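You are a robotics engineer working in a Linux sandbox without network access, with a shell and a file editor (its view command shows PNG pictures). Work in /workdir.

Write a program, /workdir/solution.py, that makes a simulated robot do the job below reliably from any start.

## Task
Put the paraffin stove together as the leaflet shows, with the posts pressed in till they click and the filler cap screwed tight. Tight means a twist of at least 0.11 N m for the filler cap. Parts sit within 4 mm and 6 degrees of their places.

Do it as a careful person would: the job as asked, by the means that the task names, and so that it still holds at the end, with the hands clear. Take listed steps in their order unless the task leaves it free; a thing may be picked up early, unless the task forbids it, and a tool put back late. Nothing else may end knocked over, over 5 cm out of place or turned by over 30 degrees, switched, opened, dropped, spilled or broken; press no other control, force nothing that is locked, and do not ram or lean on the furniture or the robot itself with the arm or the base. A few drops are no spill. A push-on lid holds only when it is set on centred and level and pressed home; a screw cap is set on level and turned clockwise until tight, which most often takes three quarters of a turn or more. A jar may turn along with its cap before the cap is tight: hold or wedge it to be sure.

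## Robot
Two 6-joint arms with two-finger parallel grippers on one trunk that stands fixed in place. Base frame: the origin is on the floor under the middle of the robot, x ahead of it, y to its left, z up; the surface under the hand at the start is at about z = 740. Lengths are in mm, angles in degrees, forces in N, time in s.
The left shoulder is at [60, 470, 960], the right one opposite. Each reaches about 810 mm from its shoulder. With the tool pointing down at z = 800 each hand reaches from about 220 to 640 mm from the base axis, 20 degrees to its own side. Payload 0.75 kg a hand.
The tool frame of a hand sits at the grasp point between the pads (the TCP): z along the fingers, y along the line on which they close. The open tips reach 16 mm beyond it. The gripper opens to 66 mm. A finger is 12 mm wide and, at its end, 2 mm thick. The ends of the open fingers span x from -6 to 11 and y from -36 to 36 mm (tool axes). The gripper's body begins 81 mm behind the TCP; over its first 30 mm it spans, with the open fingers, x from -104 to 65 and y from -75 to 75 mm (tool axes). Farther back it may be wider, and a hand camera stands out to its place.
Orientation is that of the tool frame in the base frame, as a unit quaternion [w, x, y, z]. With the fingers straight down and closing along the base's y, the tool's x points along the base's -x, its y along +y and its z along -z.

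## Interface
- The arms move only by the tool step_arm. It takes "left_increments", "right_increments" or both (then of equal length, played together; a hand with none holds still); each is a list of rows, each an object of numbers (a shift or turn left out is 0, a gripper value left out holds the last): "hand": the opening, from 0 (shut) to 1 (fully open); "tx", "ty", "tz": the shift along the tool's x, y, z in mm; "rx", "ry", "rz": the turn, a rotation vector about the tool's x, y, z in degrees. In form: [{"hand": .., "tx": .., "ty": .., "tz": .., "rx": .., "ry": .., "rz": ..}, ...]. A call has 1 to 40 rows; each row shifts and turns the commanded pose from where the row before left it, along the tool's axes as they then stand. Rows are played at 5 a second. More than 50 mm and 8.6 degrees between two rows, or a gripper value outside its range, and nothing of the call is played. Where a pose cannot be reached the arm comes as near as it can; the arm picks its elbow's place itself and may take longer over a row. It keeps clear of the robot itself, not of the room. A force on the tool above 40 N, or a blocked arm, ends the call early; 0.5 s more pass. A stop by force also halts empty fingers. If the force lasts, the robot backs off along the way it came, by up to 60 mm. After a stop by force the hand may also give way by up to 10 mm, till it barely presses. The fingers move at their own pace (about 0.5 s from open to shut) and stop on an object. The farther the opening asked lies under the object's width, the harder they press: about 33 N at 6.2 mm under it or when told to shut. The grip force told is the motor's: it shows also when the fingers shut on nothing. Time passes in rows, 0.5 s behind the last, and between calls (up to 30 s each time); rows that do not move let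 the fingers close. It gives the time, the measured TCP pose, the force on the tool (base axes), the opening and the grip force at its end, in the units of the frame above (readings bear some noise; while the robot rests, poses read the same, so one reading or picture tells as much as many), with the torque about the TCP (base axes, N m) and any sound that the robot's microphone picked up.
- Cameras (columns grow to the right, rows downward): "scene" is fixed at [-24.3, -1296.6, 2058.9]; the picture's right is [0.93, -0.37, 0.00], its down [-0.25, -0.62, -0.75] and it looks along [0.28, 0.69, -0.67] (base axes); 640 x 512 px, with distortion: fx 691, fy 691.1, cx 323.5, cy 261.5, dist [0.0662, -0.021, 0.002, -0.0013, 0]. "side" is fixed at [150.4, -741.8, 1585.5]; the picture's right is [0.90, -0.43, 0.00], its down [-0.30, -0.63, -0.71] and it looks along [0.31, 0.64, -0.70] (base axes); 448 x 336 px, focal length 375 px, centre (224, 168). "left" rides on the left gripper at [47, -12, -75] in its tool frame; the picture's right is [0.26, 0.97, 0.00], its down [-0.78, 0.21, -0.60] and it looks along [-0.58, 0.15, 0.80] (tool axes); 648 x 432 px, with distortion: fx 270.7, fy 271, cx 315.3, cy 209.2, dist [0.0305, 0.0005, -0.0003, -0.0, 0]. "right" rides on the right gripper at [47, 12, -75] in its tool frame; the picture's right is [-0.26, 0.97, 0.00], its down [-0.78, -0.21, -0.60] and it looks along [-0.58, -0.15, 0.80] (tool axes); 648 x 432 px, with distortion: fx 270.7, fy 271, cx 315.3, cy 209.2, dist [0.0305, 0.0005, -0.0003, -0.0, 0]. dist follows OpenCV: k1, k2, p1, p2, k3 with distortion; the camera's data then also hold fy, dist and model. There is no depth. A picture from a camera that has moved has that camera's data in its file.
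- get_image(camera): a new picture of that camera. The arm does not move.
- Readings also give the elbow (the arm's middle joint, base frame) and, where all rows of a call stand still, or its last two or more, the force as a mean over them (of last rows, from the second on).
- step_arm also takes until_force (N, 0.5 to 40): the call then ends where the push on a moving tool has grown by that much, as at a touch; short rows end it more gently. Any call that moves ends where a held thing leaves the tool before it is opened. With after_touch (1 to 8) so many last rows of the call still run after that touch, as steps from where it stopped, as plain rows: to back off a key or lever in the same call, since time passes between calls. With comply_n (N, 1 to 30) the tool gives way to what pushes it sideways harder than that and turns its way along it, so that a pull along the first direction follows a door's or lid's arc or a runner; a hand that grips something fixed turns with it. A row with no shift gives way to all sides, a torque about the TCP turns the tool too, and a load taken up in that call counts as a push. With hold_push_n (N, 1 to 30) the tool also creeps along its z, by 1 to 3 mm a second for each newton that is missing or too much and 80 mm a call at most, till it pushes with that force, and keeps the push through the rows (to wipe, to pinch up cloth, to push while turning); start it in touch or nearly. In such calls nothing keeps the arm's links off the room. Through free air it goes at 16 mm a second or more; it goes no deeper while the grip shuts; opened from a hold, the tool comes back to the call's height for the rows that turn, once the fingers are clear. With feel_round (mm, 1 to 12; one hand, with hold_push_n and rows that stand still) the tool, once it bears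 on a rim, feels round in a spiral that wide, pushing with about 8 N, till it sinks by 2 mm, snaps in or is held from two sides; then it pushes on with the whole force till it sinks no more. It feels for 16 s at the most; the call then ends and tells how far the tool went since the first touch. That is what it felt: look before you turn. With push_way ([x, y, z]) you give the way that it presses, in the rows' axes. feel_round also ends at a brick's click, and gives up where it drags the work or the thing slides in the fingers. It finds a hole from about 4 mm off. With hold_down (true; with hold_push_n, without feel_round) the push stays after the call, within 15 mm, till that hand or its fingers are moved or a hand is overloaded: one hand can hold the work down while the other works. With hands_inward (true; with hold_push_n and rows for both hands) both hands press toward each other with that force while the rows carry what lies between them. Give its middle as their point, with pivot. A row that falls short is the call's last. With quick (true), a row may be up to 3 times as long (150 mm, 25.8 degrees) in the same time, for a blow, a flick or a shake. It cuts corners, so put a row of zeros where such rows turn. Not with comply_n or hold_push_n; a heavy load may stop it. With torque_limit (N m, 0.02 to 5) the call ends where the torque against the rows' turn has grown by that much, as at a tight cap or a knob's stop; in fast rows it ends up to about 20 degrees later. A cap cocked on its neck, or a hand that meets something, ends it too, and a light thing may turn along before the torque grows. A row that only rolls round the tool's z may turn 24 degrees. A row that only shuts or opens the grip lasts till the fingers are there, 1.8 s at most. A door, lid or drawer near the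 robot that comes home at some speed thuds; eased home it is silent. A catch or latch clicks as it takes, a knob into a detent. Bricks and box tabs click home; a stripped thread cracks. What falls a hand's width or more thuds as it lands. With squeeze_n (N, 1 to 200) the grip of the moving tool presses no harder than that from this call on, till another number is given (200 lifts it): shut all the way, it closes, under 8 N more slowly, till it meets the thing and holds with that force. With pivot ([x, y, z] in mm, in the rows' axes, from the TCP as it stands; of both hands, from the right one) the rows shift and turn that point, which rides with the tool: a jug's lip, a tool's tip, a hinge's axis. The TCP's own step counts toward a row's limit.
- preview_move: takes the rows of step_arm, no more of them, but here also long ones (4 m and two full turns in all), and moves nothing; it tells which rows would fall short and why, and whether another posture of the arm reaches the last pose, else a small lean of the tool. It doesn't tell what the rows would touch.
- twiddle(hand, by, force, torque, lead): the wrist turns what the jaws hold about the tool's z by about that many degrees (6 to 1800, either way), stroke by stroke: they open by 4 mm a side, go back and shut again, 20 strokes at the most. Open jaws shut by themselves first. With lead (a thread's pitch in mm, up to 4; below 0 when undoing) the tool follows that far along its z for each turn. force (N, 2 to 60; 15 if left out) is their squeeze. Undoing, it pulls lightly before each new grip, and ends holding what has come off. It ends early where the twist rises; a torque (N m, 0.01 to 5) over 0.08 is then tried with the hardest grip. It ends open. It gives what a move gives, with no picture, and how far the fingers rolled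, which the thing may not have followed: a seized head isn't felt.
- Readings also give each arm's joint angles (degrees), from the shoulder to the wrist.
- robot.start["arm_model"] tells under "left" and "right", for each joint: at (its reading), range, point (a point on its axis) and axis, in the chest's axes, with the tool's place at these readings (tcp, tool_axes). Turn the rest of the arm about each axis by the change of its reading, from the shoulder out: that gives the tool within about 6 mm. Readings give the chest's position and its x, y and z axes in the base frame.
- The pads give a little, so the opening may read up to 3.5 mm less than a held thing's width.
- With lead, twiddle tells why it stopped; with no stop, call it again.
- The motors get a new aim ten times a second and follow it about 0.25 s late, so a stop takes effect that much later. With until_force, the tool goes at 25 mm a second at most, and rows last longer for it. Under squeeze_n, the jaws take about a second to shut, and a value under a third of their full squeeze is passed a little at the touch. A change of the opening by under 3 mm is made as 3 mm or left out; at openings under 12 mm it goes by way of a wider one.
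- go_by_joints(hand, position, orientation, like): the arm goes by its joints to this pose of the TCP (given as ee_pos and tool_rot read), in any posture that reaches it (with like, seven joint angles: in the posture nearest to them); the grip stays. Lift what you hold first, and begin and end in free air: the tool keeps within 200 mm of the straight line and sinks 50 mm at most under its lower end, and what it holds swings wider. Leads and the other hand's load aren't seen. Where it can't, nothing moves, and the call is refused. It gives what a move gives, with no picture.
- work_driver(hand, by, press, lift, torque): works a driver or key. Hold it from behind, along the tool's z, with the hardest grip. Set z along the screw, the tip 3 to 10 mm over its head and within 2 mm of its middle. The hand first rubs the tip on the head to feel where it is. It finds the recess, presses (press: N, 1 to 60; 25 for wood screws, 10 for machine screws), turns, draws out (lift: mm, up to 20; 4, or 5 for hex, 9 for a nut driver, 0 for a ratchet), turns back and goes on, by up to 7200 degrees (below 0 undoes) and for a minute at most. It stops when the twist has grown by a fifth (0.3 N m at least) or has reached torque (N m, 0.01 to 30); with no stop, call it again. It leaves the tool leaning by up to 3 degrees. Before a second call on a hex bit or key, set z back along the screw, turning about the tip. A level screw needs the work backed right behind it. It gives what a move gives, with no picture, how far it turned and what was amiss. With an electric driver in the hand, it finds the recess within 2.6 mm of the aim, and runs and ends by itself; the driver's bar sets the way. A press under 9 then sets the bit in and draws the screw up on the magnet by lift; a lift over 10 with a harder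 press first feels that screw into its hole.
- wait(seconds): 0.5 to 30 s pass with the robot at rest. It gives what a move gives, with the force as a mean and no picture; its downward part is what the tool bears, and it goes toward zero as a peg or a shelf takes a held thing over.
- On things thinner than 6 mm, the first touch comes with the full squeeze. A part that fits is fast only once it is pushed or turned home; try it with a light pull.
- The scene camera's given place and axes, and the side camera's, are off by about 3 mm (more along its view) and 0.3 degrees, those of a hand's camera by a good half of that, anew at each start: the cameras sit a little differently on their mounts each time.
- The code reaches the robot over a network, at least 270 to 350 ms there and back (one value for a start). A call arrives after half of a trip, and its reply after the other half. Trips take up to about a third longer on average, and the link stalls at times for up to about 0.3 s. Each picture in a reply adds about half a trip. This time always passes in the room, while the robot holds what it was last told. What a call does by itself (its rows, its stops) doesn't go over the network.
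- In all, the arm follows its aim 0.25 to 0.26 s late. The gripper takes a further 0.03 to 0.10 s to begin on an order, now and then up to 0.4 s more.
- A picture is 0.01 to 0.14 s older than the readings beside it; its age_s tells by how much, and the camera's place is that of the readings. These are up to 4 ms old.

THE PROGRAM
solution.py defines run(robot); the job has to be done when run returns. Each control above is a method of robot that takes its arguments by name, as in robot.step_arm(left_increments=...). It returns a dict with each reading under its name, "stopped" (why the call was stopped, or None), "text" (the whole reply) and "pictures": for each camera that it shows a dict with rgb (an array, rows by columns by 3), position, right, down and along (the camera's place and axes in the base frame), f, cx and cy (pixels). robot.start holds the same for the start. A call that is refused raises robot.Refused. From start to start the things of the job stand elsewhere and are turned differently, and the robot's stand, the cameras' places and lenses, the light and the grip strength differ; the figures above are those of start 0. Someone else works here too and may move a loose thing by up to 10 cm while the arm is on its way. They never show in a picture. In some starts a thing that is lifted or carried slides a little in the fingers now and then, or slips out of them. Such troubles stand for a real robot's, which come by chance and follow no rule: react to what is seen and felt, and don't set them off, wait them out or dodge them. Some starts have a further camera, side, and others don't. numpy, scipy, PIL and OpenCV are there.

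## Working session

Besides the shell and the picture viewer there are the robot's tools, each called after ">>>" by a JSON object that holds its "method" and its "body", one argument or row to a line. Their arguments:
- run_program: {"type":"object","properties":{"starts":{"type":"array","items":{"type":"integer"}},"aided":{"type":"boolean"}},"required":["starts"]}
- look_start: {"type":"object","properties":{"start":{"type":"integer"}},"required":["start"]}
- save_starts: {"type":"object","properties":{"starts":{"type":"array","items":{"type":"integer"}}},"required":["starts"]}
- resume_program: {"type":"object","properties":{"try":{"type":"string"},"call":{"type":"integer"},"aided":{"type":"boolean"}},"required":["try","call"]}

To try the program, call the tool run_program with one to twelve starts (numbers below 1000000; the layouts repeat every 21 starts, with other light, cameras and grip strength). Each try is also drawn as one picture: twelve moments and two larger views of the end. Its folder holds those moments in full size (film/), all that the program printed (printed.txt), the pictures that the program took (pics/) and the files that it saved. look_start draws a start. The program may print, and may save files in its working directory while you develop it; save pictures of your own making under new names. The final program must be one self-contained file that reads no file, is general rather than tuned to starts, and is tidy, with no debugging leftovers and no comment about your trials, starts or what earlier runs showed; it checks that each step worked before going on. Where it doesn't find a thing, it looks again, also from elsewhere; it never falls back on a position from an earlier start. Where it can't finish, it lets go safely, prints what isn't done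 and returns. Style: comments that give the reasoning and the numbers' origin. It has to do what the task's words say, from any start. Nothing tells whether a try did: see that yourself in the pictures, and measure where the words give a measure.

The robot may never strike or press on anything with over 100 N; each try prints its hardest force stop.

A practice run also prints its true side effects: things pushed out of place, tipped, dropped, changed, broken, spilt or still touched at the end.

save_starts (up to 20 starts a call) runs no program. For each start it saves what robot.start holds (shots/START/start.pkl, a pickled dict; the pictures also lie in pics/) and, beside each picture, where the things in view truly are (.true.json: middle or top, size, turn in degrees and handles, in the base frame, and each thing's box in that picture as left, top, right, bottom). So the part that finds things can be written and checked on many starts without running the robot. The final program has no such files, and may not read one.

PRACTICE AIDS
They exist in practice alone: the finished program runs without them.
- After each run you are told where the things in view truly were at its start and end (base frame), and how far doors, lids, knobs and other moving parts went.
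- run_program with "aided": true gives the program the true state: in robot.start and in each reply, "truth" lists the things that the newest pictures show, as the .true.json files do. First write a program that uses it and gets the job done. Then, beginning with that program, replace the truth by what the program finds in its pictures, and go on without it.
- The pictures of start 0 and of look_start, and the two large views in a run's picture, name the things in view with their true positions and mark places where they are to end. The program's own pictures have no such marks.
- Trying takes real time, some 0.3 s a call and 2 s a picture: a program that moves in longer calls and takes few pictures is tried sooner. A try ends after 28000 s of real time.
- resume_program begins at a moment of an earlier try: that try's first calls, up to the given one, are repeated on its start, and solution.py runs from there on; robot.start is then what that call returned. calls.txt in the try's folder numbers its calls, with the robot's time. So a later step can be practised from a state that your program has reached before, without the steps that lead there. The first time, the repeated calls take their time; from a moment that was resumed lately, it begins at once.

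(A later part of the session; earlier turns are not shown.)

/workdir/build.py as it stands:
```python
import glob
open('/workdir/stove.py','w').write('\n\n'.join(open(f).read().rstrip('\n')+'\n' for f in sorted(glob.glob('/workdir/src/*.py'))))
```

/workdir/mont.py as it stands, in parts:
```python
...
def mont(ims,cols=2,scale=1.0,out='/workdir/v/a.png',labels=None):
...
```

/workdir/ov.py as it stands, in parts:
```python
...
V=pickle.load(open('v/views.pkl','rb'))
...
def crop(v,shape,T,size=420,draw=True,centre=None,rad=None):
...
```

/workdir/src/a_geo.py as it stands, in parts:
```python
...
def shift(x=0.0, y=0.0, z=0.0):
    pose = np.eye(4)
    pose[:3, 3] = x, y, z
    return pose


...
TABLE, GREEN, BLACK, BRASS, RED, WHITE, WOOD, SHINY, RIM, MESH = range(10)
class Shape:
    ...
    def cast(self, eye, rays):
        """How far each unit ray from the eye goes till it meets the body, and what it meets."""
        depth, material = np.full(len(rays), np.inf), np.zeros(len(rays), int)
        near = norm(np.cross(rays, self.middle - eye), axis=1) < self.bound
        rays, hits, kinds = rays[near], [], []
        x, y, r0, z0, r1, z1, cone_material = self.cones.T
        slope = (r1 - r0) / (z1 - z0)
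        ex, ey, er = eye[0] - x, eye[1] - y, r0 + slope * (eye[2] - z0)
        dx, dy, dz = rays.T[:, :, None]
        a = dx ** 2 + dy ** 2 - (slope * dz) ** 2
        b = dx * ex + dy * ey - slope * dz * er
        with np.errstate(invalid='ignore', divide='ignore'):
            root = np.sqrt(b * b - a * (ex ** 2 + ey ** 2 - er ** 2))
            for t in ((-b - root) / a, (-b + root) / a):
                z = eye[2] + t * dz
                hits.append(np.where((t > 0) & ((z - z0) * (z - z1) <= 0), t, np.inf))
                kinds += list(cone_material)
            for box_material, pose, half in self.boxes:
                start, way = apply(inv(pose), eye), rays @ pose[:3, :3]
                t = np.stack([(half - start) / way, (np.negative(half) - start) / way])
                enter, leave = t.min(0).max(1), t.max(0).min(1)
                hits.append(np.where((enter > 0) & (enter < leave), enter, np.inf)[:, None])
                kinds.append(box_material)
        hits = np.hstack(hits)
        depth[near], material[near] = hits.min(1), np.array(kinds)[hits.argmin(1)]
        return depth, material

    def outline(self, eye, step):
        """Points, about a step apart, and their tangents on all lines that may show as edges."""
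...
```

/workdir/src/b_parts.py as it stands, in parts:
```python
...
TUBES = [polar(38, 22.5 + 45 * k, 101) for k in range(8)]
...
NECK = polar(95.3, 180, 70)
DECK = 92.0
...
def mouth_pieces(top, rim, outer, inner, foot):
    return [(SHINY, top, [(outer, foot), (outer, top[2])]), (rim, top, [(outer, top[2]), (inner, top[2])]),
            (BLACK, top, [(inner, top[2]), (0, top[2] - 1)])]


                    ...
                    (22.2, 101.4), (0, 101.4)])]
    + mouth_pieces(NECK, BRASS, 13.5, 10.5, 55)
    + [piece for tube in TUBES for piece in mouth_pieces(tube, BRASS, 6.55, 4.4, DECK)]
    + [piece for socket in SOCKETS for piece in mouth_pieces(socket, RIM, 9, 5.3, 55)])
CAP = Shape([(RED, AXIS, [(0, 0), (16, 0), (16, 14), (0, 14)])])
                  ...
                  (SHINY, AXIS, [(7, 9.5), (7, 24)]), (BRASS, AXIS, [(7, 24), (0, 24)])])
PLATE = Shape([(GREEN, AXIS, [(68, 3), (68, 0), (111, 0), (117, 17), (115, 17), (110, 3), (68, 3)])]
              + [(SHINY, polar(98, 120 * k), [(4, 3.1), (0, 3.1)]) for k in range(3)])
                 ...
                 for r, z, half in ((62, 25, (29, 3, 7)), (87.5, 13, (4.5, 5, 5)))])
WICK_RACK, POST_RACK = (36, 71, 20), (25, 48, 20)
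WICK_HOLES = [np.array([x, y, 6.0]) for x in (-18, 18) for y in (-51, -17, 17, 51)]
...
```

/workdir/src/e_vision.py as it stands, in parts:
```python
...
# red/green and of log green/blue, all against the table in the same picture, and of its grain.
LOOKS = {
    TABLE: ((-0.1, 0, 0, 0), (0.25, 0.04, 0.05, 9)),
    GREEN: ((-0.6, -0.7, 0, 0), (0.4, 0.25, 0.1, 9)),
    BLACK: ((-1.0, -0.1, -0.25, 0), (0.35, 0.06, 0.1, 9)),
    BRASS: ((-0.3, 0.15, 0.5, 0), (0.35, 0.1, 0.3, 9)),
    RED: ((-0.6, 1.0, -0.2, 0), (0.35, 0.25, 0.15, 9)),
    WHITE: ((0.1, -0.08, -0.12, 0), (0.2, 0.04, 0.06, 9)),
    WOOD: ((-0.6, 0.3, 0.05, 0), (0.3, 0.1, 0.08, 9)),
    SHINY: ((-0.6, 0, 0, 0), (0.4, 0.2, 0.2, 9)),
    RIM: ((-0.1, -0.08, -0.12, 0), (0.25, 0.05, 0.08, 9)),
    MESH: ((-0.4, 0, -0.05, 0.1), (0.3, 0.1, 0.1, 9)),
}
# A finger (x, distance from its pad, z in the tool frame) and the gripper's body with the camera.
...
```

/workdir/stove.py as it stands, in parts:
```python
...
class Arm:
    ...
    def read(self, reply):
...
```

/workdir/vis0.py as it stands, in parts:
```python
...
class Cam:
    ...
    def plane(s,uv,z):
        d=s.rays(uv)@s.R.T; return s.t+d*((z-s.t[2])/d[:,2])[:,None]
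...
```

```bash
cd /workdir && python3 - <<'E'
import re
s=open('src/a_geo.py').read()
s=s.replace("""        return depth, material

    def outline""","""        return depth, np.where(np.isfinite(depth), material, TABLE)

    def outline""")
open('src/a_geo.py','w').write(s)
s=open('src/e_vision.py').read()
a=s.index('LOOKS = {'); b=s.index('}',a)
s=s[:a]+'''LOOKS = {
    TABLE: ((-0.12, 0, 0, 0), (0.25, 0.03, 0.04, 0.02)),
    GREEN: ((-0.65, -0.55, 0.08, 0), (0.4, 0.19, 0.08, 9)),
    BLACK: ((-1.1, -0.05, -0.13, 0), (0.27, 0.05, 0.08, 9)),
    BRASS: ((-0.45, 0.12, 0.52, 0), (0.35, 0.07, 0.17, 9)),
    RED: ((-0.6, 1.0, -0.2, 0), (0.35, 0.2, 0.15, 9)),
    WHITE: ((0.14, -0.06, -0.13, 0), (0.2, 0.03, 0.045, 9)),
    WOOD: ((-0.7, 0.25, 0.08, 0), (0.25, 0.05, 0.05, 9)),
    SHINY: ((-0.8, 0, 0.1, 0), (0.42, 0.25, 0.3, 9)),
    RIM: ((-0.1, -0.08, -0.1, 0), (0.2, 0.04, 0.05, 9)),
    MESH: ((-0.5, -0.02, -0.01, 0.06), (0.3, 0.07, 0.06, 0.03)),
'''+s[b:]
open('src/e_vision.py','w').write(s)
s=open('src/b_parts.py').read()
s=s.replace("""    + [piece for tube in TUBES for piece in mouth_pieces(tube, BRASS, 6.55, 4.4, DECK)]
""","""    + [piece for tube in TUBES for piece in mouth_pieces(tube, BRASS, 6.55, 0, DECK)[:2]]
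""")
s=s.replace("WICK_RACK, POST_RACK = (36, 71, 20), (25, 48, 20)","WICK_RACK, POST_RACK = (36.5, 72, 20.5), (25, 48, 20.5)")
s=s.replace("mouth_pieces(NECK, BRASS, 13.5, 10.5, 55)","mouth_pieces(NECK, BRASS, 13.1, 10.5, 55)")
s=s.replace("[(68, 3), (68, 0), (111, 0), (117, 17), (115, 17), (110, 3), (68, 3)]","[(68.5, 3), (68.5, 0), (111, 0), (116.6, 17), (115, 17), (110, 3), (68.5, 3)]")
open('src/b_parts.py','w').write(s)
E
python3 build.py; python3 t23.py | grep "^(" | sed 's/np.float64//g;s/np.int64//g' | awk '{print}' | cut -c1-120
cat > t24.py <<'E'
from ov import *
ims=[];lab=[]
for i in (140,142,101,116,244,60):
    v=V[i]; im=v.rgb.astype(int); m=((im[...,0]>2.4*im[...,1])&(im[...,0]>110)); m[200:]=0; y,x=np.nonzero(m)
    c={0:(274.5,30),1:(354,101),2:(287,31)}[i//85]
    ims.append(crop(v,S.CAP,S.shift(*v.plane([[np.median(x),np.median(y)]],749)[0][:2],740),size=400))
mont(ims,3)
E
python3 t24.py
```

```text
('drip plate', 'GREEN', 'SHINY', (4.0), (3.1)) 283 worth 0.74 off -0.09 px sd 0.63
('drip plate', 'GREEN', 'TABLE', (115.0), (17.0)) 61 worth 0.58 off 0.02 px sd 0.11
('drip plate', 'GREEN', 'TABLE', (116.6), (17.0)) 613 worth 0.66 off -0.28 px sd 0.38
('drip plate', 'GREEN', 'TABLE', (68.5), (0.0)) 763 worth 0.75 off -0.16 px sd 0.25
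('drip plate', 'GREEN', 'TABLE', (68.5), (3.0)) 385 worth 0.74 off -0.15 px sd 0.31
('flame spreader', 'BLACK', 'TABLE', (30.5), (6.0)) 332 worth 0.51 off 0.04 px sd 0.89
('flame spreader', 'BLACK', 'TABLE', (30.5), (9.5)) 447 worth 0.68 off 0.09 px sd 0.11
('flame spreader', 'BRASS', 'BLACK', (7.0), (24.0)) 89 worth 0.26 off -0.84 px sd 0.33
('heat jacket', 'GREEN', 'GREEN', (64), (80)) 191 worth 0.53 off 0.08 px sd 0.15
('heat jacket', 'GREEN', 'GREEN', (66), (80)) 90 worth 0.62 off 0.15 px sd 0.35
('heat jacket', 'GREEN', 'TABLE', 'line', 80) 61 worth 0.75 off -0.09 px sd 0.39
('heat jacket', 'GREEN', 'TABLE', (64), (0)) 467 worth 0.46 off -0.14 px sd 0.30
('heat jacket', 'GREEN', 'TABLE', (64), (80)) 165 worth 0.53 off -0.03 px sd 0.21
('heat jacket', 'GREEN', 'TABLE', (66), (0)) 220 worth 0.74 off -0.16 px sd 0.25
('heat jacket', 'GREEN', 'TABLE', (66), (80)) 606 worth 0.64 off -0.01 px sd 0.25
('narrow sleeve', 'MESH', 'TABLE', 'line', 40) 74 worth 0.72 off -1.48 px sd 0.42
('narrow sleeve', 'MESH', 'TABLE', 'line', 60) 84 worth 0.78 off -1.53 px sd 0.27
('narrow sleeve', 'MESH', 'TABLE', (27), (0)) 81 worth 0.45 off -0.20 px sd 0.64
('narrow sleeve', 'MESH', 'TABLE', (29), (0)) 238 worth 0.65 off -0.01 px sd 0.38
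('narrow sleeve', 'RIM', 'GREEN', (29), (80)) 123 worth 0.64 off 0.38 px sd 0.22
('narrow sleeve', 'RIM', 'MESH', (27), (80)) 514 worth 0.68 off 0.20 px sd 0.21
('narrow sleeve', 'RIM', 'MESH', (29), (80)) 220 worth 0.77 off 0.19 px sd 0.20
('narrow sleeve', 'RIM', 'TABLE', (29), (80)) 260 worth 0.49 off -0.04 px sd 0.59
('post', 'SHINY', 'TABLE', 'line', 100) 205 worth 0.85 off -0.15 px sd 0.16
('post', 'SHINY', 'TABLE', 'line', 120) 233 worth 0.85 off -0.18 px sd 0.18
('post', 'SHINY', 'TABLE', 'line', 80) 169 worth 0.83 off -0.17 px sd 0.20
('post', 'SHINY', 'TABLE', (3.0), (140.0)) 137 worth 0.52 off -0.01 px sd 1.19
('post', 'SHINY', 'TABLE', (5.0), (131.0)) 98 worth 0.78 off -0.21 px sd 0.69
('post', 'SHINY', 'WOOD', 'line', 40) 72 worth 0.66 off 0.60 px sd 0.87
('post', 'SHINY', 'WOOD', 'line', 60) 175 worth 0.50 off 0.00 px sd 0.45
('post', 'WOOD', 'TABLE', 'line', 0) 189 worth 0.44 off -0.27 px sd 0.36
('post', 'WOOD', 'TABLE', 'line', 20) 66 worth 0.61 off -0.11 px sd 0.95
('post', 'WOOD', 'TABLE', 'line', 40) 260 worth 0.56 off -0.44 px sd 1.23
('pot support', 'BLACK', 'BLACK', 'line', 20) 131 worth 0.51 off -0.19 px sd 0.47
('pot support', 'BLACK', 'BLACK', 'line', 40) 166 worth 0.56 off -0.21 px sd 0.71
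('pot support', 'BLACK', 'TABLE', 'line', 0) 84 worth 0.68 off -0.02 px sd 0.68
('pot support', 'BLACK', 'TABLE', 'line', 20) 931 worth 0.77 off -0.36 px sd 0.33
('pot support', 'BLACK', 'TABLE', 'line', 40) 782 worth 0.72 off -0.23 px sd 0.23
('pot support', 'BLACK', 'TABLE', (83), (0)) 608 worth 0.62 off -0.78 px sd 0.60
('pot support', 'BLACK', 'TABLE', (83), (8)) 127 worth 0.61 off -0.37 px sd 0.57
('pot support', 'BLACK', 'TABLE', (92), (0)) 96 worth 0.77 off -0.57 px sd 0.74
('pot support', 'BLACK', 'TABLE', (92), (8)) 599 worth 0.89 off -0.46 px sd 0.16
('stove tank', 'BLACK', 'BLACK', 'line', 100) 406 worth 0.73 off 0.06 px sd 0.90
('stove tank', 'BLACK', 'BLACK', (22.2), (101.4)) 1246 worth 0.72 off -0.05 px sd 0.30
('stove tank', 'BLACK', 'BLACK', (67.3), (96.0)) 448 worth 0.67 off -0.07 px sd 0.93
('stove tank', 'BLACK', 'BLACK', (68.7), (99.4)) 2292 worth 0.72 off -0.22 px sd 0.39
('stove tank', 'BLACK', 'BLACK', (70.6), (98.5)) 140 worth 0.57 off -2.61 px sd 1.25
('stove tank', 'BLACK', 'BRASS', (10.5), (70.0)) 976 worth 0.29 off -0.08 px sd 0.62
('stove tank', 'BLACK', 'GREEN', 'line', 100) 353 worth 0.56 off -0.27 px sd 0.33
('stove tank', 'BLACK', 'GREEN', (68.7), (99.4)) 246 worth 0.44 off -0.10 px sd 0.78
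('stove tank', 'BLACK', 'GREEN', (70.6), (88.5)) 3158 worth 0.27 off -0.12 px sd 0.34
('stove tank', 'BLACK', 'GREEN', (70.6), (98.5)) 2172 worth 0.51 off -0.21 px sd 0.42
('stove tank', 'BLACK', 'RIM', (5.3), (73.0)) 1597 worth 0.29 off -0.12 px sd 1.26
('stove tank', 'BLACK', 'RIM', (70.6), (98.5)) 99 worth 0.63 off -0.05 px sd 0.48
('stove tank', 'BLACK', 'SHINY', (22.2), (101.4)) 408 worth 0.60 off -0.02 px sd 0.14
('stove tank', 'BLACK', 'SHINY', (6.6), (92.0)) 3287 worth 0.50 off 0.56 px sd 0.23
('stove tank', 'BLACK', 'SHINY', (70.6), (98.5)) 187 worth 0.56 off -0.41 px sd 0.76
('stove tank', 'BLACK', 'TABLE', (68.7), (99.4)) 1829 worth 0.67 off 0.09 px sd 0.37
('stove tank', 'BLACK', 'TABLE', (70.6), (98.5)) 2471 worth 0.69 off -0.19 px sd 0.23
('stove tank', 'BLACK', 'WOOD', (68.7), (99.4)) 301 worth 0.51 off -0.24 px sd 0.49
('stove tank', 'BLACK', 'WOOD', (70.6), (98.5)) 397 worth 0.52 off -0.41 px sd 0.47
('stove tank', 'BRASS', 'BLACK', 'line', 100) 839 worth 0.42 off -0.20 px sd 0.25
('stove tank', 'BRASS', 'BLACK', (6.6), (101.0)) 5164 worth 0.38 off 0.16 px sd 0.31
('stove tank', 'BRASS', 'GREEN', 'line', 60) 143 worth 0.46 off -0.07 px sd 0.65
('stove tank', 'BRASS', 'GREEN', (13.1), (70.0)) 794 worth 0.48 off -0.09 px sd 0.42
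('stove tank', 'BRASS', 'SHINY', (13.1), (70.0)) 426 worth 0.49 off 0.50 px sd 0.94
('stove tank', 'BRASS', 'SHINY', (6.6), (101.0)) 3159 worth 0.52 off 0.04 px sd 0.23
('stove tank', 'GREEN', 'GREEN', (113.0), (55.0)) 177 worth 0.60 off 0.32 px sd 0.47
('stove tank', 'GREEN', 'GREEN', (117.0), (50.5)) 193 worth 0.56 off 0.26 px sd 0.34
('stove tank', 'GREEN', 'GREEN', (120.0), (44.0)) 94 worth 0.31 off 0.12 px sd 0.76
('stove tank', 'GREEN', 'SHINY', (13.1), (55.0)) 408 worth 0.45 off -0.17 px sd 0.21
('stove tank', 'GREEN', 'SHINY', (9.0), (55.0)) 635 worth 0.45 off -0.01 px sd 0.36
('stove tank', 'GREEN', 'TABLE', 'line', 20) 74 worth 0.38 off -1.02 px sd 1.39
('stove tank', 'GREEN', 'TABLE', 'line', 40) 476 worth 0.53 off -0.37 px sd 0.70
('stove tank', 'GREEN', 'TABLE', 'line', 60) 133 worth 0.66 off -0.41 px sd 0.30
('stove tank', 'GREEN', 'TABLE', (113.0), (55.0)) 1059 worth 0.64 off -0.49 px sd 0.49
('stove tank', 'GREEN', 'TABLE', (117.0), (50.5)) 1807 worth 0.64 off -0.36 px sd 0.36
('stove tank', 'GREEN', 'TABLE', (120.0), (0.0)) 333 worth 0.22 off -0.43 px sd 1.34
('stove tank', 'GREEN', 'TABLE', (120.0), (44.0)) 1562 worth 0.62 off -0.62 px sd 0.75
('stove tank', 'RIM', 'GREEN', 'line', 80) 173 worth 0.77 off -0.19 px sd 0.34
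('stove tank', 'RIM', 'GREEN', (9.0), (73.0)) 922 worth 0.73 off 0.08 px sd 0.25
('stove tank', 'RIM', 'TABLE', 'line', 80) 61 worth 0.64 off 0.22 px sd 0.28
('stove tank', 'RIM', 'TABLE', (9.0), (73.0)) 615 worth 0.48 off 0.30 px sd 0.66
('stove tank', 'SHINY', 'BLACK', 'line', 100) 1235 worth 0.40 off -0.36 px sd 0.42
('stove tank', 'SHINY', 'GREEN', 'line', 60) 729 worth 0.52 off -0.11 px sd 0.81
('stove tank', 'SHINY', 'RIM', (9.0), (73.0)) 719 worth 0.71 off 0.04 px sd 0.20
('stove tank', 'SHINY', 'TABLE', 'line', 60) 74 worth 0.82 off 0.06 px sd 0.24
('wicks', 'SHINY', 'TABLE', 'line', 60) 117 worth 0.86 off -0.20 px sd 0.19
('wicks', 'SHINY', 'TABLE', 'line', 80) 173 worth 0.82 off -0.18 px sd 0.29
('wicks', 'SHINY', 'WOOD', 'line', 40) 172 worth 0.52 off 0.39 px sd 1.19
('wicks', 'SHINY', 'WOOD', 'line', 60) 472 worth 0.57 off -0.13 px sd 0.68
('wicks', 'SHINY', 'WOOD', 'line', 80) 209 worth 0.58 off -0.53 px sd 1.19
('wicks', 'WHITE', 'SHINY', 'line', 100) 65 worth 0.85 off 0.11 px sd 0.32
('wicks', 'WHITE', 'SHINY', (4.0), (86.0)) 215 worth 0.83 off 0.59 px sd 0.33
('wicks', 'WHITE', 'TABLE', 'line', 100) 543 worth 0.66 off -0.13 px sd 0.56
('wicks', 'WHITE', 'TABLE', 'line', 120) 283 worth 0.65 off -0.14 px sd 0.62
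('wicks', 'WHITE', 'TABLE', 'line', 80) 69 worth 0.58 off -0.23 px sd 0.83
('wicks', 'WHITE', 'TABLE', (4.0), (120.0)) 367 worth 0.63 off -0.05 px sd 0.49
('wicks', 'WHITE', 'TABLE', (4.0), (86.0)) 90 worth 0.52 off 0.02 px sd 0.71
('wicks', 'WHITE', 'WOOD', 'line', 100) 92 worth 0.61 off 0.03 px sd 0.11
('wicks', 'WHITE', 'WOOD', 'line', 80) 78 worth 0.56 off -0.11 px sd 0.21
('wicks', 'WHITE', 'WOOD', (4.0), (86.0)) 69 worth 0.52 off 0.03 px sd 0.22
('wicks', 'WOOD', 'TABLE', 'line', 0) 418 worth 0.63 off -0.17 px sd 0.17
('wicks', 'WOOD', 'TABLE', 'line', 20) 90 worth 0.69 off 0.16 px sd 0.17
('wicks', 'WOOD', 'TABLE', 'line', 40) 437 worth 0.73 off -0.10 px sd 0.21
('wide sleeve', 'MESH', 'TABLE', 'line', 60) 79 worth 0.65 off -1.51 px sd 0.34
('wide sleeve', 'MESH', 'TABLE', (46), (0)) 277 worth 0.50 off 0.03 px sd 0.98
('wide sleeve', 'MESH', 'TABLE', (48), (0)) 325 worth 0.72 off 0.05 px sd 0.25
('wide sleeve', 'RIM', 'MESH', (46), (80)) 824 worth 0.72 off 0.12 px sd 0.23
('wide sleeve', 'RIM', 'MESH', (48), (80)) 319 worth 0.61 off 0.17 px sd 0.18
('wide sleeve', 'RIM', 'TABLE', (46), (80)) 121 worth 0.79 off 0.05 px sd 0.09
('wide sleeve', 'RIM', 'TABLE', (48), (80)) 633 worth 0.44 off -0.18 px sd 0.94
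```

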